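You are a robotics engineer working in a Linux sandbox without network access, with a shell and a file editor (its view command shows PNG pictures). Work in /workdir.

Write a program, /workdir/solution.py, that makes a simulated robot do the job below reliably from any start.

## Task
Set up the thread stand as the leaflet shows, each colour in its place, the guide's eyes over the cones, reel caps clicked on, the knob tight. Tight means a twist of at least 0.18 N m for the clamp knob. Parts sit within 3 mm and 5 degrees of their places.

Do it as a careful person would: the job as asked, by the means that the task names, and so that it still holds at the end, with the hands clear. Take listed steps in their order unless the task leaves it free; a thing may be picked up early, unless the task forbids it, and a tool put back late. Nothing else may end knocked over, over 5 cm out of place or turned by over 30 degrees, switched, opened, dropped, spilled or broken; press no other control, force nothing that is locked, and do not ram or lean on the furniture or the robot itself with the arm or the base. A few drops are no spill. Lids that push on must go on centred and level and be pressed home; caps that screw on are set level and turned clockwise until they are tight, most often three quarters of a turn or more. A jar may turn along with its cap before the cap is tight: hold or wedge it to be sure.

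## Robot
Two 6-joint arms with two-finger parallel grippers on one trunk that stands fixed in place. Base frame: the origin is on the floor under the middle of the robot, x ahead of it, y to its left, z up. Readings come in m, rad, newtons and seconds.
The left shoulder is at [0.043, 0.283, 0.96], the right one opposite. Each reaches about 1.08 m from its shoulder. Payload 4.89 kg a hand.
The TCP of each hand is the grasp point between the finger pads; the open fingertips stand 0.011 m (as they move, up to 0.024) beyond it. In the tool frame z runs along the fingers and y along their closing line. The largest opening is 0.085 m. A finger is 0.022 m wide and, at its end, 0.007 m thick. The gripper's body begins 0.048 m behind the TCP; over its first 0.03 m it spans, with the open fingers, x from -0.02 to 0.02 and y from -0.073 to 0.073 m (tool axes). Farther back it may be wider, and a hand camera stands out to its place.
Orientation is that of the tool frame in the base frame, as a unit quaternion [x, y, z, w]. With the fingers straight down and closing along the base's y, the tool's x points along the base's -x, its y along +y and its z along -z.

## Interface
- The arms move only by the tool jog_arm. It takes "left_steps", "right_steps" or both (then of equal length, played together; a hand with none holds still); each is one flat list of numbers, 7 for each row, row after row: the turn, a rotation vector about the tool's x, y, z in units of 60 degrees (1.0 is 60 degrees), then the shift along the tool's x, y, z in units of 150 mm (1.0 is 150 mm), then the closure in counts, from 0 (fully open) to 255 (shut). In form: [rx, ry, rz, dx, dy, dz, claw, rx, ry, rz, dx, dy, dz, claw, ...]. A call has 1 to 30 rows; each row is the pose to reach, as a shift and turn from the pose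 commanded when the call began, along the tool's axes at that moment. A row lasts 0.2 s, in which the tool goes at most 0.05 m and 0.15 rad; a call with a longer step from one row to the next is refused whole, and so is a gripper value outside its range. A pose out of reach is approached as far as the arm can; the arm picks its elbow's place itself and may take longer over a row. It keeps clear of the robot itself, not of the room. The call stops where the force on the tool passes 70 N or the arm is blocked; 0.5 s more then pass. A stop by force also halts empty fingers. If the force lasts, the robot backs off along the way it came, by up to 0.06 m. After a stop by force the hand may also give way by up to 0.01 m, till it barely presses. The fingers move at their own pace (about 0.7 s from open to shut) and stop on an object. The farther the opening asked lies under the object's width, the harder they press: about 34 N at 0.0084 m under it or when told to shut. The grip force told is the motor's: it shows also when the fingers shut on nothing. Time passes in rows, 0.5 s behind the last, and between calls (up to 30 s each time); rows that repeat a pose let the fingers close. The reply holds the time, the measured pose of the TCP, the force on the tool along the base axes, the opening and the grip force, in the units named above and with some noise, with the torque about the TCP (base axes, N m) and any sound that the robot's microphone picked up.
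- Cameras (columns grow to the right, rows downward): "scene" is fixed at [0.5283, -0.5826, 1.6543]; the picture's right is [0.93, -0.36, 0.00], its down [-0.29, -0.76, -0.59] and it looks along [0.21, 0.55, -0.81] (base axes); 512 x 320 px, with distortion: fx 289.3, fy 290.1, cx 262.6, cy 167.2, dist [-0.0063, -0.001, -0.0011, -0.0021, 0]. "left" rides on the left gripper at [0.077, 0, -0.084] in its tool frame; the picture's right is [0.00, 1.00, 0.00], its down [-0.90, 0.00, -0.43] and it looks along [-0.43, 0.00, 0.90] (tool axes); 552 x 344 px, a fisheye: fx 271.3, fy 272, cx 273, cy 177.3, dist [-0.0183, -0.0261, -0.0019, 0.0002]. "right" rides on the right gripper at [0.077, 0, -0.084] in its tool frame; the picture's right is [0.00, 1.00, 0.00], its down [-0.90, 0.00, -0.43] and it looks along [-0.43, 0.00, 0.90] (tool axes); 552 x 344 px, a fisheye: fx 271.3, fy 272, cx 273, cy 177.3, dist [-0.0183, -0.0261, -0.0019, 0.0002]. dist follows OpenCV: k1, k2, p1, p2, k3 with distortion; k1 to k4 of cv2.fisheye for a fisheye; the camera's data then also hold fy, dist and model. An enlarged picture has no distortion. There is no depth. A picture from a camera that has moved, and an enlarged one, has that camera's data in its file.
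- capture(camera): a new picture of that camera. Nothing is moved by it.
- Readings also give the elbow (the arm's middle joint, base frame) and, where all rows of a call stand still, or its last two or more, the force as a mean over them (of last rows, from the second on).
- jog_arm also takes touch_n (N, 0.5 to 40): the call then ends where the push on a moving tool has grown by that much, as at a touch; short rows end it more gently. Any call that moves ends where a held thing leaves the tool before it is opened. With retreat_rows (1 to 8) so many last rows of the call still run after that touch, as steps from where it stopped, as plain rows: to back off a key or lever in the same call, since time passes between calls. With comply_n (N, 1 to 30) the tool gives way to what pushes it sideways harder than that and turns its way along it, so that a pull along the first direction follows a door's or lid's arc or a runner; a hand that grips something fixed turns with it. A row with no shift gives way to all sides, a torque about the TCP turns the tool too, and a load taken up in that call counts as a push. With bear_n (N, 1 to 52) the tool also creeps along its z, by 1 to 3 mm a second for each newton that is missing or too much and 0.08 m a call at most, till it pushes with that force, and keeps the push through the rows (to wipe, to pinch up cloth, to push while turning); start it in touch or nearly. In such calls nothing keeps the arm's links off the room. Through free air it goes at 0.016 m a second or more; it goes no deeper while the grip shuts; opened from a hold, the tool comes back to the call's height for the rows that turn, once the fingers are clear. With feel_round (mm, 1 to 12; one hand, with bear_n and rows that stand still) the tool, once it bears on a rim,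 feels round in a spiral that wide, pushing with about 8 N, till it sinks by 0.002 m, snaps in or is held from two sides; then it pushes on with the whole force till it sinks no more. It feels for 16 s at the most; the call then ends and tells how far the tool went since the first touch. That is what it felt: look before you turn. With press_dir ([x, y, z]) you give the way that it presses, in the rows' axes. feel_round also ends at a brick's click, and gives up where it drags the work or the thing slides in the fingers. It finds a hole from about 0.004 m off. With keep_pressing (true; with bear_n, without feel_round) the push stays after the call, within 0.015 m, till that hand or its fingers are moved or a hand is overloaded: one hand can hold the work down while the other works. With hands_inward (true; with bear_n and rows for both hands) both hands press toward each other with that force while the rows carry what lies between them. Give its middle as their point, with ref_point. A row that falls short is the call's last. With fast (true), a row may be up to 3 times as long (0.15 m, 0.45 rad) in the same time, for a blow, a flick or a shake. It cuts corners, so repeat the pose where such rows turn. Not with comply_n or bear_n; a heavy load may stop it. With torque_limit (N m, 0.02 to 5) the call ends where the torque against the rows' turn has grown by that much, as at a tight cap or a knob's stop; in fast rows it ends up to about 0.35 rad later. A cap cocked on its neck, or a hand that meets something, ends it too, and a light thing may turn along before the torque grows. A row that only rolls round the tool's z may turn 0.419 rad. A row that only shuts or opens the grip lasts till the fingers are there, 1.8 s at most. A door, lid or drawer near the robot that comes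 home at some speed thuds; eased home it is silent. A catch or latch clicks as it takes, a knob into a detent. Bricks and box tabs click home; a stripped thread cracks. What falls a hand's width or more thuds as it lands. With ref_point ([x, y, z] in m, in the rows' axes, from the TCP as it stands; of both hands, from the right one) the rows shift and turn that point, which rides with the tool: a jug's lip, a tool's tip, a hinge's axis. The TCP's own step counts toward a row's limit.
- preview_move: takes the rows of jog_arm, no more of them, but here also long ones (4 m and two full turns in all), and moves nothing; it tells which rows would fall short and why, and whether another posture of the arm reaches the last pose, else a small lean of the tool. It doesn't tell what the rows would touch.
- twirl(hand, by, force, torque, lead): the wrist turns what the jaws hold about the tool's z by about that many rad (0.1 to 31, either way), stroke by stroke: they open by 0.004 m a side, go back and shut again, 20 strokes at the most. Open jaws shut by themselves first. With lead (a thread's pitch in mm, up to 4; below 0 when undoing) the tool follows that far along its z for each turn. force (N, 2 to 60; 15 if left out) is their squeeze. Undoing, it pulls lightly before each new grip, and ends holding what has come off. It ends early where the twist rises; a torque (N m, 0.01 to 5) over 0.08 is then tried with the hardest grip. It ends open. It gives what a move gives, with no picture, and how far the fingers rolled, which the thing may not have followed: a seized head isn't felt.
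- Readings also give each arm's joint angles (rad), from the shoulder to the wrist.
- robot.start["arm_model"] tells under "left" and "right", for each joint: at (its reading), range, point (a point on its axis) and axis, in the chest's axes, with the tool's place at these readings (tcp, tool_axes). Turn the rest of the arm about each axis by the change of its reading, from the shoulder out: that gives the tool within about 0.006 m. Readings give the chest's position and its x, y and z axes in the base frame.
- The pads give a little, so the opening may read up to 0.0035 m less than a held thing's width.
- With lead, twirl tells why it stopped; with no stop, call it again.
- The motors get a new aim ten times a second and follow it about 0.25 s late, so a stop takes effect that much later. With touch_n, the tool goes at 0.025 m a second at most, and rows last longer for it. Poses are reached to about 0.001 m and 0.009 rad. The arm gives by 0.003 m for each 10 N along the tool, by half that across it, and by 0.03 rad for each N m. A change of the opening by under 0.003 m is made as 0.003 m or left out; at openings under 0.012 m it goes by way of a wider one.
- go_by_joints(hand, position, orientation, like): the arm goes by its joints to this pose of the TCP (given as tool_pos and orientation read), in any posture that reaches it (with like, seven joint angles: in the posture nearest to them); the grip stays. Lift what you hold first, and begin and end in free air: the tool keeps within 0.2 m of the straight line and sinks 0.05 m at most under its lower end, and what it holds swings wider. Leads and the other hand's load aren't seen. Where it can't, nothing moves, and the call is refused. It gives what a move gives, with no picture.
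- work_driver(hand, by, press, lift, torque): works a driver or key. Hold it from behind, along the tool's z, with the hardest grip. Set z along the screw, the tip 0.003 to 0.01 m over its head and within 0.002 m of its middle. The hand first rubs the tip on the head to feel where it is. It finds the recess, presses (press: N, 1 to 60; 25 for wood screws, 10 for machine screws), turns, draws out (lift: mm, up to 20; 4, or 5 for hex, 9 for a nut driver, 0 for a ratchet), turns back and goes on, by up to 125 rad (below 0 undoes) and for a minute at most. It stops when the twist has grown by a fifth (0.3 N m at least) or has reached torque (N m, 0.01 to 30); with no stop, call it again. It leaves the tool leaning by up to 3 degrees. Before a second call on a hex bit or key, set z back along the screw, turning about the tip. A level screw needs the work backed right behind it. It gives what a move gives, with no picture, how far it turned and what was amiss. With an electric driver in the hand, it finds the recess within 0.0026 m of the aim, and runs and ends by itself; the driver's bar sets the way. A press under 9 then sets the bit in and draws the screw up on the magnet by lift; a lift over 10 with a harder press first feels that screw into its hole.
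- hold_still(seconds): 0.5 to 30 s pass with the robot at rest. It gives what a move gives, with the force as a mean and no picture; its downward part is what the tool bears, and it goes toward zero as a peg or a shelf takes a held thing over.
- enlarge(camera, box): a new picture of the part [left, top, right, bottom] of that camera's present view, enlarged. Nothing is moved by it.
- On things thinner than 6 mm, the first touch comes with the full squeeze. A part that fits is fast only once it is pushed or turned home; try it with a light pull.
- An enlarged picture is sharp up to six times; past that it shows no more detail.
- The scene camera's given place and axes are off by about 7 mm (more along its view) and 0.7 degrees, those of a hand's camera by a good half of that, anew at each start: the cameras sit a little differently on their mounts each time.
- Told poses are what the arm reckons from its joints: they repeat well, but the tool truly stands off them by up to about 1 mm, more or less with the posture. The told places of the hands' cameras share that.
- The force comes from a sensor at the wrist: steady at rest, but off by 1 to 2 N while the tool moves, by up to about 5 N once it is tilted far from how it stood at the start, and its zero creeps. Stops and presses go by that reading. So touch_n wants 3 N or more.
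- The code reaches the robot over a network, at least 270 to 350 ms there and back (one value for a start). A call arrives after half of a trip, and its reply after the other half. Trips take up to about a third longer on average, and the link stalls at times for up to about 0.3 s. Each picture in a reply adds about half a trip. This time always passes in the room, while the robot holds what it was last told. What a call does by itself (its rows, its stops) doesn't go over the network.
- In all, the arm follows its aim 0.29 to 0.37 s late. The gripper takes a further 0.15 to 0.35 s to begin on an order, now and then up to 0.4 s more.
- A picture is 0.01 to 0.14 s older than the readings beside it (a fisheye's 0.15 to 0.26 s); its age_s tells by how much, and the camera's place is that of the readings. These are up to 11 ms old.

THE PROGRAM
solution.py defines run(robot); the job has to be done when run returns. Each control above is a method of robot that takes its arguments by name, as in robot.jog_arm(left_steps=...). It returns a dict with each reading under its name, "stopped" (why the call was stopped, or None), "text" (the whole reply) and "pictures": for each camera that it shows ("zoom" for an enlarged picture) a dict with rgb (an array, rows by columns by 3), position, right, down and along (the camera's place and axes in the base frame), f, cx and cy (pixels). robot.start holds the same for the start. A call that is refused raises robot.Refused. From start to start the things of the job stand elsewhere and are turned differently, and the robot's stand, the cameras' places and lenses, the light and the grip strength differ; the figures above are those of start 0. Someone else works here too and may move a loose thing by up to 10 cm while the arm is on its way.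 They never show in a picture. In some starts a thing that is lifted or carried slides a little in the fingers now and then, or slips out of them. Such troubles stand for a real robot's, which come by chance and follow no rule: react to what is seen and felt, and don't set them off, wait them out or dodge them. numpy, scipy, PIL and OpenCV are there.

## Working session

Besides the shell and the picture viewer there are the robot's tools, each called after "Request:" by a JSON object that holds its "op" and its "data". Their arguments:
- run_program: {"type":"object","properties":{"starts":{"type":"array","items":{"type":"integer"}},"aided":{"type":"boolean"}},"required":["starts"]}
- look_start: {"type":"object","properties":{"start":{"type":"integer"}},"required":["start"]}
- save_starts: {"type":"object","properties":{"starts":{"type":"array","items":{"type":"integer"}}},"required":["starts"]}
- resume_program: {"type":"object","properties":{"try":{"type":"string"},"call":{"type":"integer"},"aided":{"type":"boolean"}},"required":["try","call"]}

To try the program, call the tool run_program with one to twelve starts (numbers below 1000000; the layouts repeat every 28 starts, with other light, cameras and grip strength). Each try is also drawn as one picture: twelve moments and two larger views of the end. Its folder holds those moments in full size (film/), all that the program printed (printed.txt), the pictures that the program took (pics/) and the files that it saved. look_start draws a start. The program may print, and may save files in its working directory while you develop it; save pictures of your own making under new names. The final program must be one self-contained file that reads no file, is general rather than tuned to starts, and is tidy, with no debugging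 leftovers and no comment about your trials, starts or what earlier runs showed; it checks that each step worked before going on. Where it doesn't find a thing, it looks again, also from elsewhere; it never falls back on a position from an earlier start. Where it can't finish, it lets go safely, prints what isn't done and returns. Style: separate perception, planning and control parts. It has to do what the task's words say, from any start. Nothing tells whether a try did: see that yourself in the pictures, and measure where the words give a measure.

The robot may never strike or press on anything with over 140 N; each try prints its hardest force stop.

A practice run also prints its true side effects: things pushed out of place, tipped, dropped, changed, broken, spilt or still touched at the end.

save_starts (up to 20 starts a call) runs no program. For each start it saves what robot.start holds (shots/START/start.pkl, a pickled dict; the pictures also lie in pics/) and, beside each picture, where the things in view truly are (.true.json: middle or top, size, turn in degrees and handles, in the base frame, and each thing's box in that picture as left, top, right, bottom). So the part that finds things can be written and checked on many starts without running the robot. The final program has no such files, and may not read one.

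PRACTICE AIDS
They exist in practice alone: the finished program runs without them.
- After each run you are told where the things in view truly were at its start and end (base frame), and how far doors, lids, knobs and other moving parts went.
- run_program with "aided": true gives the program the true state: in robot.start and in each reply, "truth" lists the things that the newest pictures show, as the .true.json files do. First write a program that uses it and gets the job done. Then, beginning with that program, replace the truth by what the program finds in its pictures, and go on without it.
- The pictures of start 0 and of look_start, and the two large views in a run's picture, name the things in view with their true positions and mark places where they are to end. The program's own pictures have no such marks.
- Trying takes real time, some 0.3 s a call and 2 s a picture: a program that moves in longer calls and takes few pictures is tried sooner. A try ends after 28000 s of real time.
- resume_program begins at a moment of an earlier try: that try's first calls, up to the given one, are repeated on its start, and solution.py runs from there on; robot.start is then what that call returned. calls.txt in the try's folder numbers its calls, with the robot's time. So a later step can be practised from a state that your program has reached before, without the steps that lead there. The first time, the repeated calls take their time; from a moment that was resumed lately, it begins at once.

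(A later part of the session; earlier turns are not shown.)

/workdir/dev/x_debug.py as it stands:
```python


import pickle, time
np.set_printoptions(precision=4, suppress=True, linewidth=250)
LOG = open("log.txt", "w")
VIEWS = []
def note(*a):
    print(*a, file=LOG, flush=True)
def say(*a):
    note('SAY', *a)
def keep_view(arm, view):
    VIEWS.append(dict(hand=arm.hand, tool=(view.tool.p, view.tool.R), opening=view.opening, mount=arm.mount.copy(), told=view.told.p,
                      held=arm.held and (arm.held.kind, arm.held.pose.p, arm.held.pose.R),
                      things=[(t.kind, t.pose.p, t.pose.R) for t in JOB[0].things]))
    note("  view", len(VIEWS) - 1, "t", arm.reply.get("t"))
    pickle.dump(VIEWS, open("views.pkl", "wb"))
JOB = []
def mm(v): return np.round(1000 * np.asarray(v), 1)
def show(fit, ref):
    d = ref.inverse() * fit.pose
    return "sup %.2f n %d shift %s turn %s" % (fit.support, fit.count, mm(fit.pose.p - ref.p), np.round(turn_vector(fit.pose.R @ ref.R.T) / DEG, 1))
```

Request:
{"op": "run_program", "data": {"starts": [5,10,16,19,22,25], "aided": true}}

```text
start 5: the program ran to its end; ended at 531 s after 201 calls; force stops 0; side effects: none; picture: runs/025_start5/film.png
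truly, at the start (base frame, m): thread stand base middle [0.804, 0.018, 0.782], turned -92.0 degrees; cone holder middle [0.621, 0.332, 0.765], turned 111.0 degrees; cone holder middle [0.758, 0.473, 0.765], turned -175.0 degrees; cone holder middle [0.953, 0.368, 0.765], turned -78.0 degrees; red overlock cone middle [0.806, 0.234, 0.796], turned 59.0 degrees; yellow overlock cone middle [0.715, 0.231, 0.796], turned -80.0 degrees; blue overlock cone middle [0.954, 0.165, 0.796], turned -45.0 degrees; green cotton reel middle [0.971, -0.397, 0.767], turned 173.0 degrees; purple cotton reel middle [0.745, -0.46, 0.767], turned 72.0 degrees; pin cushion middle [0.799, -0.38, 0.758], turned 14.0 degrees; guide mast middle [0.831, -0.263, 0.849], turned -92.0 degrees; thread guide middle [0.625, -0.055, 0.747], turned -89.0 degrees; reel cap middle [0.888, -0.184, 0.748], turned 82.0 degrees; reel cap middle [0.748, -0.234, 0.748], turned -47.0 degrees; clamp knob middle [0.615, -0.483, 0.752], turned -45.0 degrees; mast block middle [0.831, -0.263, 0.756], turned -92.0 degrees
truly, at the end (base frame, m): thread stand base middle [0.804, 0.018, 0.782], turned -92.0 degrees; cone holder middle [0.766, 0.182, 0.773], turned 86.0 degrees; cone holder middle [0.815, 0.108, 0.779], turned 152.0 degrees; cone holder middle [0.812, 0.018, 0.779], turned 10.0 degrees; red overlock cone middle [0.806, 0.234, 0.796], turned 59.0 degrees; yellow overlock cone middle [0.715, 0.231, 0.796], turned -80.0 degrees; blue overlock cone middle [0.954, 0.165, 0.796], turned -45.0 degrees; green cotton reel middle [0.971, -0.397, 0.767], turned 173.0 degrees; purple cotton reel middle [0.745, -0.46, 0.767], turned 72.0 degrees; pin cushion middle [0.799, -0.38, 0.758], turned 14.0 degrees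; guide mast middle [0.862, 0.016, 0.857], turned -92.0 degrees; thread guide middle [0.625, -0.055, 0.747], turned -89.0 degrees; reel cap middle [0.888, -0.184, 0.748], turned 82.0 degrees; reel cap middle [0.748, -0.234, 0.748], turned -47.0 degrees; clamp knob middle [0.615, -0.483, 0.752], turned -45.0 degrees
mast: the right arm was stopped: the held thing left the tool
holder: the left arm was stopped: the held thing left the tool
holder: there is no way to bring the holder to its place
Stopped: the holder is not to be found. Not done: fit the holder, fit the red cone, fit the yellow cone, fit the blue cone, fit the green reel, fit the purple reel, fit the cap, fit the cap, fit the cushion, fit the guide, fit the knob, tighten the knob, straighten the guide.

start 10: the program ran to its end; ended at 1294 s after 521 calls; force stops 0; side effects: none; picture: runs/025_start10/film.png
truly, at the start (base frame, m): thread stand base middle [0.786, -0.003, 0.782], turned -91.0 degrees; cone holder middle [0.721, 0.247, 0.765], turned -100.0 degrees; cone holder middle [0.869, 0.403, 0.765], turned 16.0 degrees; cone holder middle [0.636, 0.164, 0.765], turned -92.0 degrees; red overlock cone middle [0.64, 0.314, 0.796], turned -5.0 degrees; yellow overlock cone middle [0.844, 0.227, 0.796], turned 41.0 degrees; blue overlock cone middle [0.778, 0.468, 0.796], turned 47.0 degrees; green cotton reel middle [0.999, -0.423, 0.767], turned 1.0 degrees; purple cotton reel middle [0.646, -0.2, 0.767], turned -126.0 degrees; pin cushion middle [0.692, -0.354, 0.758], turned 116.0 degrees; guide mast middle [0.937, -0.227, 0.849], turned -106.0 degrees; thread guide middle [0.628, -0.033, 0.747], turned -94.0 degrees; reel cap middle [0.815, -0.326, 0.748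], turned 158.0 degrees; reel cap middle [0.839, -0.233, 0.748], turned -5.0 degrees; clamp knob middle [0.943, -0.017, 0.752], turned -4.0 degrees; mast block middle [0.937, -0.227, 0.756], turned -106.0 degrees
truly, at the end (base frame, m): thread stand base middle [0.786, -0.003, 0.782], turned -91.0 degrees; cone holder middle [0.792, -0.093, 0.779], turned -123.0 degrees; cone holder middle [0.794, -0.004, 0.779], turned -135.0 degrees; cone holder middle [0.796, 0.086, 0.779], turned -92.0 degrees; red overlock cone middle [0.796, 0.087, 0.814], turned -16.0 degrees; yellow overlock cone middle [0.794, -0.003, 0.814], turned 39.0 degrees; blue overlock cone middle [0.792, -0.094, 0.814], turned 15.0 degrees; green cotton reel middle [0.737, 0.098, 0.781], turned -110.0 degrees; purple cotton reel middle [0.735, 0.043, 0.781], turned -87.0 degrees; pin cushion middle [0.734, -0.087, 0.772], turned 124.0 degrees; guide mast middle [0.921, 0.005, 0.77], turned 89.0 degrees; thread guide middle [0.75, -0.305, 0.747], turned 90.0 degrees; reel cap middle [0.736, 0.098, 0.817], turned 144.0 degrees; reel cap middle [0.735, 0.043, 0.817], turned -18.0 degrees; clamp knob middle [0.882, -0.038, 0.753], turned 148.0 degrees
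mast: the right arm was stopped: the held thing left the tool
mast: there is no way to bring the mast to its place
mast: there is no way to bring the mast to its place
mast: there is no way to bring the mast to its place
mast: there is no way to bring the mast to its place
holder: something has been moved
green reel: the right arm was stopped: the held thing left the tool
cap: the right arm was stopped: the held thing left the tool
guide: the mast is not where it was
guide: the mast is not where it was
guide: the mast is not where it was
guide: the mast is not where it was
guide: the mast is not where it was
guide: the mast is not where it was
guide: the mast is not where it was
guide: the mast is not where it was
guide: the mast is not where it was
Stopped: the guide could not be fitted. Not done: fit the guide, fit the knob, tighten the knob, straighten the guide.

start 16: the program ran to its end; ended at 979 s after 398 calls; force stops 0; side effects: none; picture: runs/025_start16/film.png
truly, at the start (base frame, m): thread stand base middle [0.807, 0.043, 0.782], turned -86.0 degrees; cone holder middle [0.947, 0.126, 0.765], turned 19.0 degrees; cone holder middle [0.656, 0.418, 0.765], turned 85.0 degrees; cone holder middle [0.866, 0.336, 0.765], turned -49.0 degrees; red overlock cone middle [0.725, 0.297, 0.796], turned -3.0 degrees; yellow overlock cone middle [0.792, 0.43, 0.796], turned -63.0 degrees; blue overlock cone middle [0.839, 0.536, 0.796], turned -37.0 degrees; green cotton reel middle [0.634, -0.096, 0.767], turned 93.0 degrees; purple cotton reel middle [0.628, -0.305, 0.767], turned 73.0 degrees; pin cushion middle [0.614, -0.244, 0.758], turned 95.0 degrees; guide mast middle [0.781, -0.192, 0.849], turned -98.0 degrees; thread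 guide middle [0.632, 0.07, 0.747], turned -109.0 degrees; reel cap middle [0.679, -0.18, 0.748], turned -105.0 degrees; reel cap middle [0.974, -0.311, 0.748], turned 44.0 degrees; clamp knob middle [0.901, -0.283, 0.752], turned -107.0 degrees; mast block middle [0.781, -0.192, 0.756], turned -98.0 degrees
truly, at the end (base frame, m): thread stand base middle [0.806, 0.043, 0.782], turned -85.0 degrees; cone holder middle [0.822, -0.046, 0.779], turned 14.0 degrees; cone holder middle [0.807, 0.133, 0.779], turned 60.0 degrees; cone holder middle [0.815, 0.044, 0.779], turned 176.0 degrees; red overlock cone middle [0.807, 0.133, 0.814], turned -19.0 degrees; yellow overlock cone middle [0.814, 0.044, 0.814], turned -108.0 degrees; blue overlock cone middle [0.822, -0.046, 0.814], turned -82.0 degrees; green cotton reel middle [0.747, 0.138, 0.781], turned 174.0 degrees; purple cotton reel middle [0.751, 0.084, 0.781], turned 109.0 degrees; pin cushion middle [0.763, -0.046, 0.772], turned 100.0 degrees; guide mast middle [0.864, 0.048, 0.857], turned -85.0 degrees; thread guide middle [0.841, 0.045, 0.941], turned -85.0 degrees; reel cap middle [0.746, 0.138, 0.817], turned -81.0 degrees; reel cap middle [0.751, 0.084, 0.817], turned 39.0 degrees; clamp knob middle [0.864, 0.048, 0.966], turned 74.0 degrees
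green reel: the left arm was stopped: the held thing left the tool
purple reel: the right arm was stopped: the held thing left the tool
guide: the left arm was stopped: the held thing left the tool
knob: the right arm was stopped: the held thing left the tool
The thread stand is set up.

start 19: the program ran to its end; ended at 783 s after 301 calls; force stops 0; side effects: stand reel1 on the floor; picture: runs/025_start19/film.png
truly, at the start (base frame, m): thread stand base middle [0.878, 0.049, 0.782], turned 84.0 degrees; cone holder middle [0.716, 0.487, 0.765], turned 127.0 degrees; cone holder middle [0.977, 0.369, 0.765], turned 155.0 degrees; cone holder middle [0.909, 0.525, 0.765], turned 121.0 degrees; red overlock cone middle [0.883, 0.373, 0.796], turned -15.0 degrees; yellow overlock cone middle [1.066, 0.467, 0.796], turned 92.0 degrees; blue overlock cone middle [0.714, 0.34, 0.796], turned 135.0 degrees; green cotton reel middle [1.014, -0.151, 0.767], turned -24.0 degrees; purple cotton reel middle [0.896, -0.327, 0.767], turned -126.0 degrees; pin cushion middle [0.728, -0.285, 0.758], turned 32.0 degrees; guide mast middle [0.919, -0.216, 0.849], turned -98.0 degrees; thread guide middle [0.726, 0.128, 0.747], turned -90.0 degrees; reel cap middle [0.674, -0.108, 0.748], turned 143.0 degrees; reel cap middle [0.813, -0.214, 0.748], turned 144.0 degrees; clamp knob middle [0.751, -0.203, 0.752], turned -121.0 degrees
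truly, at the end (base frame, m): thread stand base middle [0.878, 0.049, 0.782], turned 84.0 degrees; cone holder middle [0.861, -0.04, 0.779], turned 102.0 degrees; cone holder middle [0.879, 0.139, 0.779], turned 171.0 degrees; cone holder middle [0.87, 0.049, 0.779], turned 93.0 degrees; red overlock cone middle [0.862, -0.04, 0.814], turned -51.0 degrees; yellow overlock cone middle [0.87, 0.049, 0.814], turned -24.0 degrees; blue overlock cone middle [0.879, 0.14, 0.814], turned 130.0 degrees; green cotton reel middle [0.92, -0.056, 0.781], turned -79.0 degrees; purple cotton reel middle [1.314, -0.813, 0.027], turned -94.0 degrees; pin cushion middle [0.728, -0.285, 0.758], turned 32.0 degrees; guide mast middle [0.82, 0.054, 0.857], turned -96.0 degrees; thread guide middle [0.726, 0.128, 0.747], turned -90.0 degrees; reel cap middle [0.674, -0.108, 0.748], turned 143.0 degrees; reel cap middle [0.813, -0.214, 0.748], turned 144.0 degrees; clamp knob middle [0.751, -0.203, 0.752], turned -121.0 degrees
mast: the right arm was stopped: the held thing left the tool
holder: the left arm was stopped: stopped in row 4 (left hand): the held thing left the tool; the commanded pose is now the measured one
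green reel: the right arm was stopped: the held thing left the tool
purple reel: the right arm was stopped: the held thing left the tool
Stopped: the purple reel is not to be found. Not done: fit the purple reel, fit the cap, fit the cap, fit the cushion, fit the guide, fit the knob, tighten the knob, straighten the guide.

start 22: the program ran to its end; ended at 1011 s after 402 calls; force stops 0; side effects: none; picture: runs/025_start22/film.png
truly, at the start (base frame, m): thread stand base middle [0.868, -0.061, 0.782], turned -79.0 degrees; cone holder middle [0.748, 0.215, 0.765], turned -17.0 degrees; cone holder middle [0.653, 0.164, 0.765], turned -71.0 degrees; cone holder middle [0.745, 0.328, 0.765], turned -8.0 degrees; red overlock cone middle [0.898, 0.487, 0.796], turned -80.0 degrees; yellow overlock cone middle [0.858, 0.17, 0.796], turned 13.0 degrees; blue overlock cone middle [0.928, 0.274, 0.796], turned -96.0 degrees; green cotton reel middle [0.807, -0.381, 0.767], turned -7.0 degrees; purple cotton reel middle [0.724, -0.285, 0.767], turned -70.0 degrees; pin cushion middle [0.873, -0.424, 0.758], turned 131.0 degrees; guide mast middle [0.911, -0.33, 0.849], turned -98.0 degrees; thread guide middle [0.706, -0.014, 0.747], turned -86.0 degrees; reel cap middle [0.917, -0.245, 0.748], turned 100.0 degrees; reel cap middle [0.797, -0.511, 0.748], turned 101.0 degrees; clamp knob middle [0.836, -0.292, 0.752], turned -166.0 degrees; mast block middle [0.911, -0.33, 0.756], turned -98.0 degrees
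truly, at the end (base frame, m): thread stand base middle [0.868, -0.061, 0.782], turned -79.0 degrees; cone holder middle [0.876, -0.06, 0.779], turned -52.0 degrees; cone holder middle [0.859, 0.029, 0.779], turned -68.0 degrees; cone holder middle [0.893, -0.148, 0.779], turned -57.0 degrees; red overlock cone middle [0.858, 0.028, 0.814], turned -109.0 degrees; yellow overlock cone middle [0.876, -0.06, 0.814], turned -6.0 degrees; blue overlock cone middle [0.893, -0.148, 0.814], turned -135.0 degrees; green cotton reel middle [0.798, 0.027, 0.781], turned -16.0 degrees; purple cotton reel middle [0.809, -0.027, 0.781], turned -60.0 degrees; pin cushion middle [0.835, -0.155, 0.772], turned -120.0 degrees; guide mast middle [0.925, -0.05, 0.857], turned -79.0 degrees; thread guide middle [0.901, -0.055, 0.941], turned -79.0 degrees; reel cap middle [0.808, -0.027, 0.817], turned 31.0 degrees; reel cap middle [0.798, 0.027, 0.817], turned 123.0 degrees; clamp knob middle [0.925, -0.05, 0.966], turned -47.0 degrees
holder: the left arm was stopped: the held thing left the tool
holder: the holder is not where it was
cushion: the right arm was stopped: the held thing left the tool
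guide: the left arm was stopped: the held thing left the tool
knob: the right arm was stopped: the held thing left the tool
The thread stand is set up.

start 25: the program ran to its end; ended at 409 s after 148 calls; force stops 0; side effects: none; picture: runs/025_start25/film.png
truly, at the start (base frame, m): thread stand base middle [0.797, -0.039, 0.782], turned -91.0 degrees; cone holder middle [0.927, 0.214, 0.765], turned 15.0 degrees; cone holder middle [0.75, 0.431, 0.765], turned 89.0 degrees; cone holder middle [0.977, 0.417, 0.765], turned -138.0 degrees; red overlock cone middle [0.705, 0.23, 0.796], turned 80.0 degrees; yellow overlock cone middle [0.997, 0.127, 0.796], turned -14.0 degrees; blue overlock cone middle [0.818, 0.184, 0.796], turned -52.0 degrees; green cotton reel middle [0.77, -0.553, 0.767], turned 134.0 degrees; purple cotton reel middle [0.784, -0.405, 0.767], turned 85.0 degrees; pin cushion middle [0.999, -0.442, 0.758], turned -85.0 degrees; guide mast middle [0.75, -0.298, 0.849], turned -59.0 degrees; thread guide middle [0.63, -0.091, 0.747], turned -87.0 degrees; reel cap middle [0.774, -0.487, 0.748], turned 138.0 degrees; reel cap middle [0.636, -0.362, 0.748], turned -21.0 degrees; clamp knob middle [0.644, -0.248, 0.752], turned 12.0 degrees; mast block middle [0.75, -0.298, 0.756], turned -59.0 degrees
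truly, at the end (base frame, m): thread stand base middle [0.797, -0.039, 0.782], turned -91.0 degrees; cone holder middle [0.927, 0.214, 0.765], turned 15.0 degrees; cone holder middle [0.75, 0.431, 0.765], turned 89.0 degrees; cone holder middle [0.977, 0.417, 0.765], turned -138.0 degrees; red overlock cone middle [0.705, 0.23, 0.796], turned 80.0 degrees; yellow overlock cone middle [0.997, 0.127, 0.796], turned -14.0 degrees; blue overlock cone middle [0.818, 0.184, 0.796], turned -52.0 degrees; green cotton reel middle [0.77, -0.553, 0.767], turned 134.0 degrees; purple cotton reel middle [0.784, -0.405, 0.767], turned 85.0 degrees; pin cushion middle [0.999, -0.442, 0.758], turned -85.0 degrees; guide mast middle [0.804, -0.17, 0.857], turned 20.0 degrees; thread guide middle [0.63, -0.091, 0.747], turned -87.0 degrees; reel cap middle [0.774, -0.487, 0.748], turned 138.0 degrees; reel cap middle [0.636, -0.362, 0.748], turned -21.0 degrees; clamp knob middle [0.644, -0.248, 0.752], turned 12.0 degrees
mast: the right arm was stopped: the held thing left the tool
mast: there is no way to bring the mast to its place
mast: there is no way to bring the mast to its place
mast: there is no way to bring the mast to its place
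mast: there is no way to bring the mast to its place
Stopped: the mast is not to be found. Not done: fit the mast, fit the holder, fit the holder, fit the holder, fit the red cone, fit the yellow cone, fit the blue cone, fit the green reel, fit the purple reel, fit the cap, fit the cap, fit the cushion, fit the guide, fit the knob, tighten the knob, straighten the guide.
```

```bash
cd /workdir; ls; ls runs | tail -20; wc -l dev/*.py; cat dev/build.sh
```

```text
__pycache__
dev
pics
runs
shots
solution.py
start0
tmp
021_start138
021_start139
021_start143
021_start147
022_start147
023_start127
023_start148
023_start167
024_start1
024_start13
024_start15
024_start17
024_start21
024_start9
025_start10
025_start16
025_start19
025_start22
025_start25
025_start5
   389 dev/a_geometry.py
   568 dev/b_perception.py
    94 dev/bundle.py
   583 dev/c_planning.py
   141 dev/d_control.py
   562 dev/e_job.py
    58 dev/off.py
    21 dev/x_debug.py
    30 dev/x_exp1.py
    46 dev/x_exp2.py
    51 dev/x_exp3.py
    34 dev/x_exp4.py
    15 dev/x_exp5.py
    21 dev/x_exp6.py
    35 dev/x_exp7.py
    35 dev/x_exp8.py
  2683 total
#!/bin/bash
# build.sh [final]: joins the parts into solution.py
cd /workdir/dev
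if [ "$1" = final ]; then cat [a-e]_*.py | grep -v '# DEV$' > ../solution.py; else cat [a-e]_*.py x_debug.py $1 > ../solution.py; fi
python -m py_compile ../solution.py && wc -l ../solution.py
```

```bash
cd /workdir; for s in 5 10 25; do echo "=== $s"; grep "SAY\|SETBACK" runs/025_start$s/log.txt | cut -c1-200 | head -70; done
```

```text
=== 5
SAY calibrated 0.91 [0.8039 0.0179 0.7401] -92.4 [-1.4 -1.  -5.4 -3.7 -3.9  2.7] [ 0.9 -3.9  1.8  1.7  5.4  4.7]
SAY will drop ['cap', 'holder', 'mast', 'guide']
SAY DROP mast share 0.35 [ 0.8318 -0.2635  0.8745]
SETBACK the right arm was stopped: the held thing left the tool
SAY    looked round: base 0.91 missing []
SAY mast r15 tries 1 h 0.2>0.2 | sup 0.95 110 [-0.5 -0.1  0.9] tilt 0.3 yaw 0.1
SAY DROP holder share 0.69 [0.7662 0.1631 0.8754]
SAY    lies: cone holder [0.766, 0.182, 0.773] 19
SETBACK the left arm was stopped: the held thing left the tool
SAY    examined holder sup 0.43 205 [0.7559 0.1739 0.7664] tilt 111
SAY    examined holder sup 0.20 278 [0.9908 0.6405 0.767 ] tilt 111
SAY    looked round: base 0.91 missing ['holder']
SAY    examined holder sup 0.56 158 [0.7673 0.1875 0.7442] tilt 2
SAY    examined holder sup 0.00 0 [ 1.2845 -0.4056  0.74  ] tilt 0
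SAY    examined holder sup 0.26 103 [ 1.1495 -0.595   0.7676] tilt 111
SAY    looked round: base 0.93 missing ['holder']
SAY    examined holder sup 0.44 266 [0.7841 0.1694 0.7667] tilt 111
SAY    examined holder sup 0.22 138 [1.1088 0.6772 0.7676] tilt 111
SAY    looked round: base 0.92 missing ['holder']
SAY holder l0 tries 0 h -0.6>-0.6 | sup 0.85 73 [ 0.1 -0.2 -0.5] tilt 0.1 yaw 0.0
SAY holder l-5 tries 0 h -0.8>-0.8 | sup 0.81 74 [-0.7  0.   0. ] tilt 1.5 yaw 0.0
SETBACK there is no way to bring the holder to its place
SAY    examined holder sup 0.42 265 [0.7826 0.1845 0.768 ] tilt 111
SAY    examined holder sup 0.23 276 [0.9832 0.6405 0.7669] tilt 111
SAY    looked round: base 0.88 missing ['holder']
SAY    examined holder sup 0.44 261 [0.7821 0.1848 0.7677] tilt 111
SAY    examined holder sup 0.00 0 [ 1.2852 -0.4038  0.74  ] tilt 0
SAY    examined holder sup 0.23 140 [ 1.1624 -0.639   0.7676] tilt 111
SAY    looked round: base 0.90 missing ['holder']
SAY    examined holder sup 0.45 213 [0.7574 0.1722 0.7653] tilt 111
SAY    examined holder sup 0.22 138 [1.1229 0.6769 0.7676] tilt 111
SAY    looked round: base 0.89 missing ['holder']
=== 10
SAY calibrated 0.93 [ 0.7863 -0.0034  0.7395] -91.5 [-0.6 -2.2 -0.9  3.   6.   7.2] [-2.7 -1.9  8.1 -3.2 -2.4  2.5]
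SAY will drop ['green reel', 'mast', 'knob', 'cap']
SAY DROP mast share 0.28 [ 0.932  -0.2295  0.874 ]
SAY    lies: guide mast [1.056, -0.227, 0.761] 101
SETBACK the right arm was stopped: the held thing left the tool
SAY    examined mast sup 0.31 170 [ 1.1985 -0.2353  0.7479] tilt 90
SAY    examined mast sup 0.67 156 [ 0.9947 -0.6328  0.7483] tilt 90
SAY    looked round: base 0.93 missing []
SETBACK there is no way to bring the mast to its place
SAY    examined mast sup 0.61 156 [ 1.0025 -0.6326  0.749 ] tilt 90
SAY    looked round: base 0.93 missing []
SETBACK there is no way to bring the mast to its place
SAY    examined mast sup 0.62 156 [ 0.9934 -0.6333  0.7476] tilt 90
SAY    looked round: base 0.94 missing []
SETBACK there is no way to bring the mast to its place
SAY    examined mast sup 0.69 156 [ 0.9988 -0.6302  0.757 ] tilt 94
SAY    looked round: base 0.92 missing []
SETBACK there is no way to bring the mast to its place
SAY    examined mast sup 0.44 155 [ 0.9972 -0.6364  0.7446] tilt 90
SAY    examined mast sup 0.53 157 [ 0.996  -0.2323  0.779 ] tilt 106
SAY    looked round: base 0.93 missing ['mast']
SAY    examined mast sup 0.00 0 [ 1.2966 -0.6234  0.748 ] tilt 90
SAY    examined mast sup 0.33 170 [ 1.2119 -0.2352  0.7479] tilt 90
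SAY    examined mast sup 0.36 302 [ 0.5581 -0.1707  0.745 ] tilt 90
SAY    looked round: base 0.97 missing ['mast']
SAY    examined mast sup 0.56 156 [ 1.0106 -0.6359  0.7481] tilt 91
SAY    examined mast sup 0.83 86 [ 1.1489 -0.2233  0.7452] tilt 80
SAY    looked round: base 0.92 missing []
SAY mast r-45 tries 1 h -1.1>-1.1 | sup 0.52 122 [ 3.7 -0.6  5. ] tilt 0.4 yaw 0.3
SAY holder l0 tries 0 h 0.3>0.3 | sup 0.89 74 [ 0.3 -0.4 -0. ] tilt 0.0 yaw -0.0
SETBACK something has been moved
SAY    looked round: base 0.92 missing []
SAY holder l-5 tries 0 h -0.2>-0.2 | sup 0.84 73 [-0.1  0.2  0.6] tilt 0.6 yaw 0.0
SAY holder l5 tries 0 h -0.2>-0.2 | sup 0.87 73 [ 0.5  0.1 -0.3] tilt 0.2 yaw -0.0
SAY red cone l0 tries 0 h 0.0>0.0 | sup 0.95 125 [-0.2  0.1  1.4] tilt 0.5 yaw -0.0
SAY yellow cone l10 tries 0 h 0.0>0.0 | sup 0.97 125 [-0.1  0.1  1.8] tilt 0.6 yaw -0.0
SAY blue cone l10 tries 0 h -0.0>-0.0 | sup 0.99 125 [0.8 0.1 0.9] tilt 0.7 yaw -0.0
SAY DROP green reel share 0.36 [ 0.9606 -0.3491  0.935 ]
SAY    lies: green cotton reel [0.843, -0.374, 0.755] 90
SAY    lies: guide mast [0.921, 0.005, 0.77] 75
SAY    lies: clamp knob [0.882, -0.038, 0.753] 67
SETBACK the right arm was stopped: the held thing left the tool
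SAY    examined green reel sup 1.00 240 [ 0.8247 -0.3545  0.7548] tilt 90
SAY    looked round: base 0.92 missing []
SAY    examined green reel sup 1.00 230 [ 0.7429 -0.2272  0.7401] tilt 0
SAY green reel r5 tries 0 h 0.5>0.5 | sup 0.98 113 [-0.  -0.4  0.3] tilt 0.4 yaw -0.0
SAY purple reel l0 tries 0 h 0.4>0.4 | sup 0.95 112 [ 0.5 -0.3  0.7] tilt 0.8 yaw 0.0
SAY DROP cap share 0.39 [ 0.8006 -0.2483  0.905 ]
SAY    lies: green cotton reel [0.737, 0.098, 0.781] 180
SAY    lies: guide mast [0.921, 0.005, 0.77] 75
SAY    lies: clamp knob [0.882, -0.038, 0.753] 67
SETBACK the right arm was stopped: the held thing left the tool
SAY    examined cap sup 0.95 104 [ 0.8016 -0.2484  0.7399] tilt 0
SAY    looked round: base 0.87 missing []
SAY cap r0 tries 0 h 3.3>2.0 | sup 0.94 47 [0.5 0.7 1.6] tilt 0.6 yaw -0.0
SAY cap r0 tries 0 h 8.7>0.3 | sup 0.94 47 [-0.6 -0.4  1.3] tilt 0.7 yaw -0.0
SAY cushion r15 tries 0 h 1.0>1.0 | sup 0.90 49 [0.6 0.2 1.2] tilt 0.1 yaw 0.0
SETBACK the mast is not where it was
SAY    looked round: base 0.93 missing []
SETBACK the mast is not where it was
SAY    looked round: base 0.94 missing []
SETBACK the mast is not where it was
SAY    looked round: base 0.91 missing []
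SETBACK the mast is not where it was
SAY    looked round: base 0.91 missing []
SETBACK the mast is not where it was
SAY    looked round: base 0.90 missing []
SETBACK the mast is not where it was
SAY    looked round: base 0.92 missing []
SETBACK the mast is not where it was
=== 25
SAY calibrated 0.92 [ 0.7977 -0.0401  0.7402] -90.9 [-2.4 -7.4  2.5 -6.  -2.8 10.1] [ 2.6  0.3 -1.4  4.5 -1.5 -0.9]
SAY will drop ['mast', 'cushion', 'purple reel', 'knob']
SAY DROP mast share 0.53 [ 0.804  -0.1693  0.8752]
SETBACK the right arm was stopped: the held thing left the tool
SAY    examined mast sup 0.47 311 [ 0.8632 -0.7336  0.7423] tilt 90
SAY    examined mast sup 0.00 0 [ 1.058 -0.722  0.748] tilt 90
SAY    examined mast sup 0.62 157 [1.071  0.5745 0.748 ] tilt 90
SAY    looked round: base 0.91 missing []
SETBACK there is no way to bring the mast to its place
SAY    examined mast sup 0.60 157 [1.051  0.5704 0.7503] tilt 91
SAY    looked round: base 0.90 missing []
SETBACK there is no way to bring the mast to its place
SAY    examined mast sup 0.64 158 [1.0534 0.5745 0.748 ] tilt 90
SAY    looked round: base 0.91 missing []
SETBACK there is no way to bring the mast to its place
SAY    examined mast sup 0.60 158 [1.0564 0.5776 0.7449] tilt 90
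SAY    examined mast sup 0.48 311 [ 0.8641 -0.7336  0.7424] tilt 90
SAY    examined mast sup 0.00 0 [ 1.056 -0.722  0.748] tilt 90
SAY    looked round: base 0.90 missing ['mast']
SAY    examined mast sup 0.00 0 [1.3466 0.5646 0.748 ] tilt 90
SAY    looked round: base 0.95 missing ['mast']
SAY    examined mast sup 0.60 157 [1.0023 0.5719 0.7463] tilt 89
SAY    looked round: base 0.91 missing []
SETBACK there is no way to bring the mast to its place
SAY    examined mast sup 0.58 157 [1.046  0.5708 0.7484] tilt 89
SAY    examined mast sup 0.37 301 [ 0.8847 -0.7321  0.747 ] tilt 90
SAY    examined mast sup 0.00 0 [ 1.06  -0.722  0.748] tilt 90
SAY    looked round: base 0.89 missing ['mast']
SAY    examined mast sup 0.00 0 [1.3474 0.5637 0.748 ] tilt 90
SAY    looked round: base 0.95 missing ['mast']
SAY    examined mast sup 0.59 166 [1.2186 0.5683 0.7546] tilt 92
SAY    examined mast sup 0.00 0 [ 1.275  -0.7206  0.748 ] tilt 90
SAY    looked round: base 0.93 missing ['mast']
```

```bash
cd /workdir; cat dev/a_geometry.py
```

```text
"""Sets up the thread stand as its leaflet shows.

The file has five parts: geometry (shapes of the kit and of the hand), perception (pictures to
poses), planning (grasps and paths), control (arm moves and contacts) and the job itself.
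Lengths are in metres, angles in radians.
"""
import itertools
from dataclasses import dataclass, replace

import cv2
import numpy as np
from scipy.spatial.transform import Rotation

DEG = np.pi / 180
UP = np.array([0.0, 0.0, 1.0])
HANDS = ("left", "right")
SIDE = {"left": 1, "right": -1}


class Setback(Exception):
    """A step did not work out; it may be tried again."""


class Failure(Exception):
    """The job cannot be finished."""


# ======================================================================================
# Geometry
# ======================================================================================

def turn(vector):
    return Rotation.from_rotvec(vector).as_matrix()


def turn_vector(matrix):
    return Rotation.from_matrix(matrix).as_rotvec()


def yaw_turn(angle):
    c, s = np.cos(angle), np.sin(angle)
    return np.array([[c, -s, 0.0], [s, c, 0.0], [0.0, 0.0, 1.0]])


def wrap(angle, period=2 * np.pi):
    return (angle + period / 2) % period - period / 2


def unit(vectors):
    return vectors / np.maximum(np.linalg.norm(vectors, axis=-1, keepdims=True), 1e-12)


class Pose:
    """A place and an orientation; the columns of R are the frame's axes."""

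    def __init__(self, p=(0, 0, 0), R=None):
        self.p = np.array(p, float)
        self.R = np.eye(3) if R is None else np.array(R, float)

    def __mul__(self, other):
        return Pose(self.p + self.R @ other.p, self.R @ other.R)

    def inverse(self):
        return Pose(-self.R.T @ self.p, self.R.T)

    def apply(self, points):
        return np.asarray(points) @ self.R.T + self.p

    def local(self, points):
        return (np.asarray(points) - self.p) @ self.R

    def shifted(self, shift):
        return Pose(self.p + shift, self.R)

    def raised(self, height):
        return Pose(self.p + height * UP, self.R)

    def nudged(self, change, frame):
        """Shifted by change[:3] along the frame's axes and turned by change[3:] about them."""
        return frame * Pose(change[:3], turn(change[3:])) * frame.inverse() * self

    @property
    def yaw(self):
        return np.arctan2(self.R[1, 0], self.R[0, 0])

    @property
    def tilt(self):
        return np.arccos(np.clip(self.R[2, 2], -1, 1))


def tool_axes(azimuth, lean):
    """Fingers down, closing across `azimuth` and leaning toward it; the camera is on the other side."""
    return yaw_turn(azimuth) @ turn([0, -lean, 0]) @ np.diag([-1.0, 1.0, -1.0])


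def azimuth_of(tool):
    return np.arctan2(-tool.R[0, 1], tool.R[1, 1])


def line(start, end, spacing=0.003):
    """Sample points along a straight edge, with its direction at each."""
    start, end = np.array(start, float), np.array(end, float)
    count = int(np.clip(np.linalg.norm(end - start) / spacing, 3, 24))
    share = (np.arange(count) + 1.0) / (count + 1)
    return start + share[:, None] * (end - start), np.tile(unit(end - start), (count, 1))


def circle(centre, radius):
    """Sample points round a level circle, with its direction at each."""
    count = int(np.clip(radius / 0.0004, 12, 40))
    angle = (np.arange(count) + 0.5) * 2 * np.pi / count
    c, s = np.cos(angle), np.sin(angle)
    return centre + radius * np.c_[c, s, 0 * c], np.c_[-s, c, 0 * c]


def box_distance(excess):
    """Signed distance from the excesses over a box's half sizes (last axis)."""
    return np.linalg.norm(np.maximum(excess, 0), axis=-1) + np.minimum(excess.max(axis=-1), 0)


class Round:
    """A frustum along z. `seen` names the edges that show: (f)oot, (w)alls, (t)op, the rims' (o)utline.

    `bores` are the radii and heights of the mouths of its holes.
    """

    def __init__(self, radii, heights, seen="", at=(0, 0), bores=()):
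        self.radii = np.broadcast_to(np.array(radii, float), 2)
        self.heights = np.array(heights, float)
        self.seen, self.at, self.bores = seen, np.array(at, float), bores

    def distance(self, points):
        z = points[..., 2]
        radial = np.hypot(points[..., 0] - self.at[0], points[..., 1] - self.at[1])
        radial = radial - np.interp(z, self.heights, self.radii)
        axial = np.maximum(self.heights[0] - z, z - self.heights[1])
        outside = np.hypot(np.maximum(radial, 0), np.maximum(axial, 0))
        return outside + np.minimum(np.maximum(radial, axial), 0)

    def edges(self, eye, toppled=False):
        foot, top = (np.append(self.at, z) for z in self.heights)
        slope = np.diff(self.radii)[0] / np.diff(self.heights)[0]
        seen = "ow" if toppled else self.seen
        for key, centre, radius, up in zip("ft", (foot, top), self.radii, (-1, 1)):
            points, directions = circle(centre, radius)
            if key in seen:
                yield points, directions
            elif "o" in seen:
                wall_shows = ((eye - points) * (unit(points - centre) - slope * UP)).sum(axis=1) > 0
                outline = wall_shows != (up * (eye[2] - centre[2]) > 0)
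                yield points[outline], directions[outline]
        for radius, height in self.bores:
            yield circle(np.append(self.at, height), radius)
        sight = eye - foot
        cosine = (self.radii[0] + slope * sight[2]) / max(np.hypot(*sight[:2]), 1e-9)
        if "w" in seen and abs(cosine) < 0.98:
            for side in (1, -1):
                angle = np.arctan2(sight[1], sight[0]) + side * np.arccos(cosine)
                outward = np.array([np.cos(angle), np.sin(angle), 0])
                yield line(foot + self.radii[0] * outward, top + self.radii[1] * outward)

    def skin(self):
        count = int(np.diff(self.heights)[0] / 0.012) + 2
        rings = [circle(np.append(self.at, z), r)[0][::2] for z, r in
                 zip(np.linspace(*self.heights, count), np.linspace(*self.radii, count))]
        return np.vstack(rings)


class Dome(Round):
    """A spheroid with its middle and its top at these heights; its outline shows."""

    def __init__(self, radius, heights):
        super().__init__((radius, 0.45 * radius), heights)
        self.centre = np.array([0, 0, heights[0]])
        self.axes = np.array([radius, radius, heights[1] - heights[0]])

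    def distance(self, points):
        return (np.linalg.norm((points - self.centre) / self.axes, axis=-1) - 1) * self.axes[2]

    def edges(self, eye, toppled=False):
        sight = (eye - self.centre) / self.axes
        level = unit(np.cross(UP, sight) + [1e-9, 0, 0])
        upward = np.cross(unit(sight), level)
        angle = np.arange(40)[:, None] * 9 * DEG
        rim = np.sqrt(1 - 1 / (sight @ sight)) * (np.cos(angle) * level + np.sin(angle) * upward)
        points = self.axes * (sight / (sight @ sight) + rim)
        shown = points[:, 2] > -0.003
        yield self.centre + points[shown], unit(self.axes * (np.cos(angle) * upward - np.sin(angle) * level))[shown]


class Brick:
    """A box, given by its spans. `seen` names the edges that show: (f)oot, (w)alls, (t)op."""

    def __init__(self, x, y, z, seen="", hole=None):
        spans = np.sort(np.array([x, y, z], float), axis=1)
        self.centre, self.half = spans.mean(axis=1), np.diff(spans, axis=1)[:, 0] / 2
        self.seen, self.hole = seen, hole

    def distance(self, points):
        return box_distance(np.abs(points - self.centre) - self.half)

    def corners(self, margin=0.0):
        return self.centre + (self.half + margin) * np.array(list(itertools.product((-1, 1), repeat=3)))

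    def edges(self, eye, toppled=False):
        ring = np.array([[1, 1], [-1, 1], [-1, -1], [1, -1]])

        def loop(half, level):
            return self.centre + np.c_[ring * half, np.full(4, level * self.half[2])]

        foot, top = loop(self.half[:2], -1), loop(self.half[:2], 1)
        loops = [rim for rim, key in ((foot, "f"), (top, "t")) if key in self.seen]
        if self.hole:
            loops.append(loop(np.array(self.hole) / 2, 1))
        for rim in loops:
            for i in range(4):
                yield line(rim[i - 1], rim[i], 0.002)
        if "w" in self.seen:
            for i in range(4):
                yield line(foot[i], top[i])

    def skin(self):
        counts = np.minimum(np.ceil(2 * self.half / 0.007).astype(int) + 1, 22)
        grid = np.array(list(itertools.product(*(np.linspace(-1, 1, n) for n in counts))))
        on_side = np.abs(grid[:, :2]).max(axis=1) > 0.999
        return self.centre + self.half * grid[on_side | (grid[:, 2] > 0.999)]


class Slab(Brick):
    """A plate with round corners and eased edges; only its outline shows."""

    def __init__(self, half_x, half_y, height, corner, ease):
        super().__init__((-half_x, half_x), (-half_y, half_y), (0, height))
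        self.corner, self.ease = corner, ease
        inner = self.half[:2] - corner
        rim, outward = [], []
        for axis, sign in itertools.product((0, 1), (1, -1)):
            normal = sign * np.eye(2)[axis]
            for along in np.linspace(-1, 1, int(np.clip(inner[1 - axis] / 0.004, 3, 28))):
                rim.append(normal * self.half[:2] + along * (inner * np.eye(2)[1 - axis]))
                outward.append(normal)
        if corner > 0.008:
            for angle in np.arange(11.25, 360, 22.5) * DEG:
                normal = np.array([np.cos(angle), np.sin(angle)])
                rim.append(np.sign(normal) * inner + corner * normal)
                outward.append(normal)
        self.rim, self.outward = np.array(rim), np.array(outward)

    def distance(self, points):
        excess = np.abs(points - self.centre) - self.half
        flat = box_distance(excess[..., :2] + self.corner) - self.corner
        return box_distance(np.stack([flat, excess[..., 2]], axis=-1) + self.ease) - self.ease

    def edges(self, eye, toppled=False):
        top = 2 * self.half[2]
        facing = ((eye[:2] - self.rim) * self.outward).sum(axis=1)
        normal = unit(np.c_[np.full(len(facing), eye[2] - top), -facing])
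        level = np.where(facing < 0, top - self.ease, self.ease) + self.ease * normal[:, 1]
        flat = self.rim + self.outward * (self.ease * (normal[:, 0] - 1))[:, None]
        yield np.c_[flat, level], np.c_[-self.outward[:, 1], self.outward[:, 0], 0 * level]


def both(half):
    return (-half, half)


# The kit. Each part's frame lies in the middle of its foot, z up. The base's y points to its socket.
CONE_COLOURS, REEL_COLOURS = ("red", "yellow", "blue"), ("green", "purple")
PLATE_TOP = 0.014
CONE_PINS = [(x, 0.008) for x in (-0.09, 0.0, 0.09)]
REEL_PINS = [(x, -0.052) for x in (-0.1, -0.045)]
CONE_PIN_TOP, REEL_PIN_TOP = 0.084, 0.079
SOCKET, SOCKET_TOP = (0.0, 0.058), 0.0416
RING, RING_TOP = (0.085, -0.05), 0.021
MAST_SHOULDER, TENON_TOP, MAST_LENGTH = 0.180, 0.1922, 0.205
HOLDER_FLANGE, REEL_TOP, GUIDE_TOP = 0.004, 0.055, 0.014
MAST_IN_BLOCK, BLOCK_TOP = 0.006, 0.032
LEAFLET_SIZE, LEAFLET_LEAN = (0.42, 0.3), 30 * DEG

CONE = [Round(0.0275, (0, 0.004)), Round(0.024, (0.004, 0.0107)), Round((0.0287, 0.0213), (0.0107, 0.092), "fw"),
        Round((0.0213, 0.018), (0.092, 0.095)), Round(0.0121, (0.095, 0.1107), "fwt")]
REEL = [Round(0.01494, (0, 0.0045), "o", bores=[(0.0029, 0.0014)]), Round(0.0139, (0.0055, 0.0505), "fw"),
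        Round(0.01496, (0.0505, 0.0547), "o", bores=[(0.0029, 0.0536)])]
SHAPES = {
    "base": [Slab(0.14, 0.078, PLATE_TOP + 0.001, 0.0207, 0.0038),
             Brick(both(0.014), SOCKET[1] + np.array(both(0.011)), (PLATE_TOP, SOCKET_TOP),
                   hole=(0.0162, 0.0102)),
             Round(0.0245, (PLATE_TOP, RING_TOP - 0.0005), at=RING, bores=[(0.0205, 0.02)])]
            + [Round(0.0027, (PLATE_TOP, CONE_PIN_TOP - 0.002), "t", at) for at in CONE_PINS]
            + [Round(0.0021, (PLATE_TOP, REEL_PIN_TOP - 0.001), "t", at) for at in REEL_PINS],
    "block": [Slab(0.04, 0.035, BLOCK_TOP, 0.004, 0.002)],
    "mast": [Brick(both(0.008), both(0.005), (0, MAST_SHOULDER - 0.001), "fwt"),
             Brick(both(0.0057), both(0.0035), (MAST_SHOULDER, TENON_TOP), "wt"),
             Round(0.003, (TENON_TOP, MAST_LENGTH - 0.001), "w"), Round(0.002, (MAST_LENGTH, 0.2055), "t")],
    "holder": [Round(0.0279, (0, 0.0038), "o", bores=[(0.0032, 0.001)]), Round((0.0179, 0.0115), (0.0038, 0.036)),
               Round(0.011, (0.036, 0.0485), "w"), Round(0.0101, (0.0485, 0.0497), "t", bores=[(0.0033, 0.0485)])],
    **{f"{colour} cone": CONE for colour in CONE_COLOURS},
    **{f"{colour} reel": REEL for colour in REEL_COLOURS},
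    "cap": [Round(0.0138, (0.0002, 0.0028), "o", bores=[(0.0022, 0.0002)]), Round((0.0125, 0.0073), (0.0028, 0.0042)),
            Round(0.0073, (0.0042, 0.0149), "t")],
    "cushion": [Round(0.0203, (-0.0005, 0.02), "f"), Round(0.0186, (0.02, 0.0209), "t"), Dome(0.019, (0.0236, 0.037))],
    "guide": [Slab(0.1049, 0.00905, GUIDE_TOP + 0.0004, 0.003, 0.003),
              Brick(both(0.007), both(0.005), (0.013, GUIDE_TOP - 0.0002), hole=(0.0112, 0.0072))]
             + [Brick(x + np.array(both(0.001)), (-0.044, -0.009), (0.006, 0.008)) for x, _ in CONE_PINS]
             + [Round(0.006, (0.0061, 0.0071), "t", (x, -0.05)) for x, _ in CONE_PINS],
    "knob": [Round(0.0084, (0, 0.0135), "fw", bores=[(0.003, 0)]), Round(0.014, (0.0135, 0.0236), "fwt")],
    "leaflet": [Brick(both(LEAFLET_SIZE[0] / 2), (0, LEAFLET_SIZE[1]), (-0.003, 0), "t")],
}
# The tilts (degrees) at which a part that has fallen over comes to rest.
RESTING_TILTS = {"mast": (90,), "holder": (111,), "cushion": (90,), "cap": (117, 180), "knob": (67, 90, 180),
                 **{f"{colour} cone": (96,) for colour in CONE_COLOURS},
                 **{f"{colour} reel": (90,) for colour in REEL_COLOURS}}
SKINS = {kind: np.vstack([solid.skin() for solid in solids]) for kind, solids in SHAPES.items()}
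BOUNDS = {kind: Brick(*zip(skin.min(axis=0) - 0.001, skin.max(axis=0) + 0.001))
          for kind, skin in SKINS.items()}


@dataclass(eq=False)
class Thing:
    kind: str
    pose: Pose

    def distance(self, points, within=0.05):
        """Signed distance of points to the thing; exact only up to `within`."""
        local = self.pose.local(points)
        distance = BOUNDS[self.kind].distance(local)
        near = distance < within
        if near.any():
            distance[near] = np.min([s.distance(local[near]) for s in SHAPES[self.kind]], axis=0)
        return distance

    def edges(self, eye):
        """Points and directions, in the thing's frame, of the edges that may show from `eye`."""
        eye = self.pose.local(eye)
        points, directions = zip(*(e for solid in SHAPES[self.kind] for e in solid.edges(eye, self.toppled)))
        return np.vstack(points), np.vstack(directions)

    def skin(self):
        return self.pose.apply(SKINS[self.kind])

    @property
    def toppled(self):
        return self.kind != "leaflet" and self.pose.tilt > 20 * DEG

    @property
    def middle(self):
        return self.pose.apply(BOUNDS[self.kind].centre)


def resting(kind, axes, point, over, floor):
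    """The pose of a part that is turned so and lies on the floor, with that point of it over a place."""
    return Pose([*(over[:2] - (axes @ point)[:2]), floor - (SKINS[kind] @ axes[2]).min()], axes)


# The hand, in the tool frame.
WIDEST = 0.085
PAD_HALF_WIDTH = 0.011
CAMERA_PLACE = np.array([0.077, 0.0, -0.084])


def fingertip(opening):
    """How far the fingertips stand beyond the TCP."""
    return np.interp(opening, [0, 0.028, 0.043, 0.057, 0.07, 0.085],
                     [0.0245, 0.0243, 0.0228, 0.0203, 0.0168, 0.011])


def finger_bricks(opening):
    tip, gap = fingertip(opening), opening / 2
    knuckle = np.interp(opening, [0, 0.03, WIDEST], [0.063, 0.068, 0.076])
    bricks = []
    for side in (1, -1):
        for half_x, y, z in ((PAD_HALF_WIDTH, (gap, gap + 0.007), (tip - 0.007, tip)),
                             (PAD_HALF_WIDTH, (gap, gap + 0.014), (tip - 0.039, tip - 0.007)),
                             (0.016, (gap + 0.001, gap + 0.032), (tip - 0.058, tip - 0.039)),
                             (0.019, (0.02, (gap + 0.032 + knuckle) / 2 + 0.003), (-0.06, tip - 0.058)),
                             (0.019, (0.03, knuckle), (-0.095, -0.048))):
            bricks.append(Brick(both(half_x), side * np.array(y), z))
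    return bricks


# Edges of an open fingertip that stand out against the background; the other finger mirrors them.
FINGER_EDGES = [((-0.0107, 0.0427, -0.022), (-0.0107, 0.0427, 0.003)),
                ((-0.005, 0.0427, 0.0117), (0.006, 0.0427, 0.0117)),
                ((0.0104, 0.0435, 0.0095), (0.0104, 0.0485, 0.0095))]
PALM = Brick(both(0.02), both(0.044), (-0.105, -0.048))
HAND_BODY = [PALM,
             Brick((-0.056, -0.02), both(0.019), (-0.124, -0.084)),
             Brick((0.063, 0.102), both(0.016), (-0.118, -0.078)),
             Brick((0.03, 0.07), both(0.007), (-0.128, -0.1))]
```

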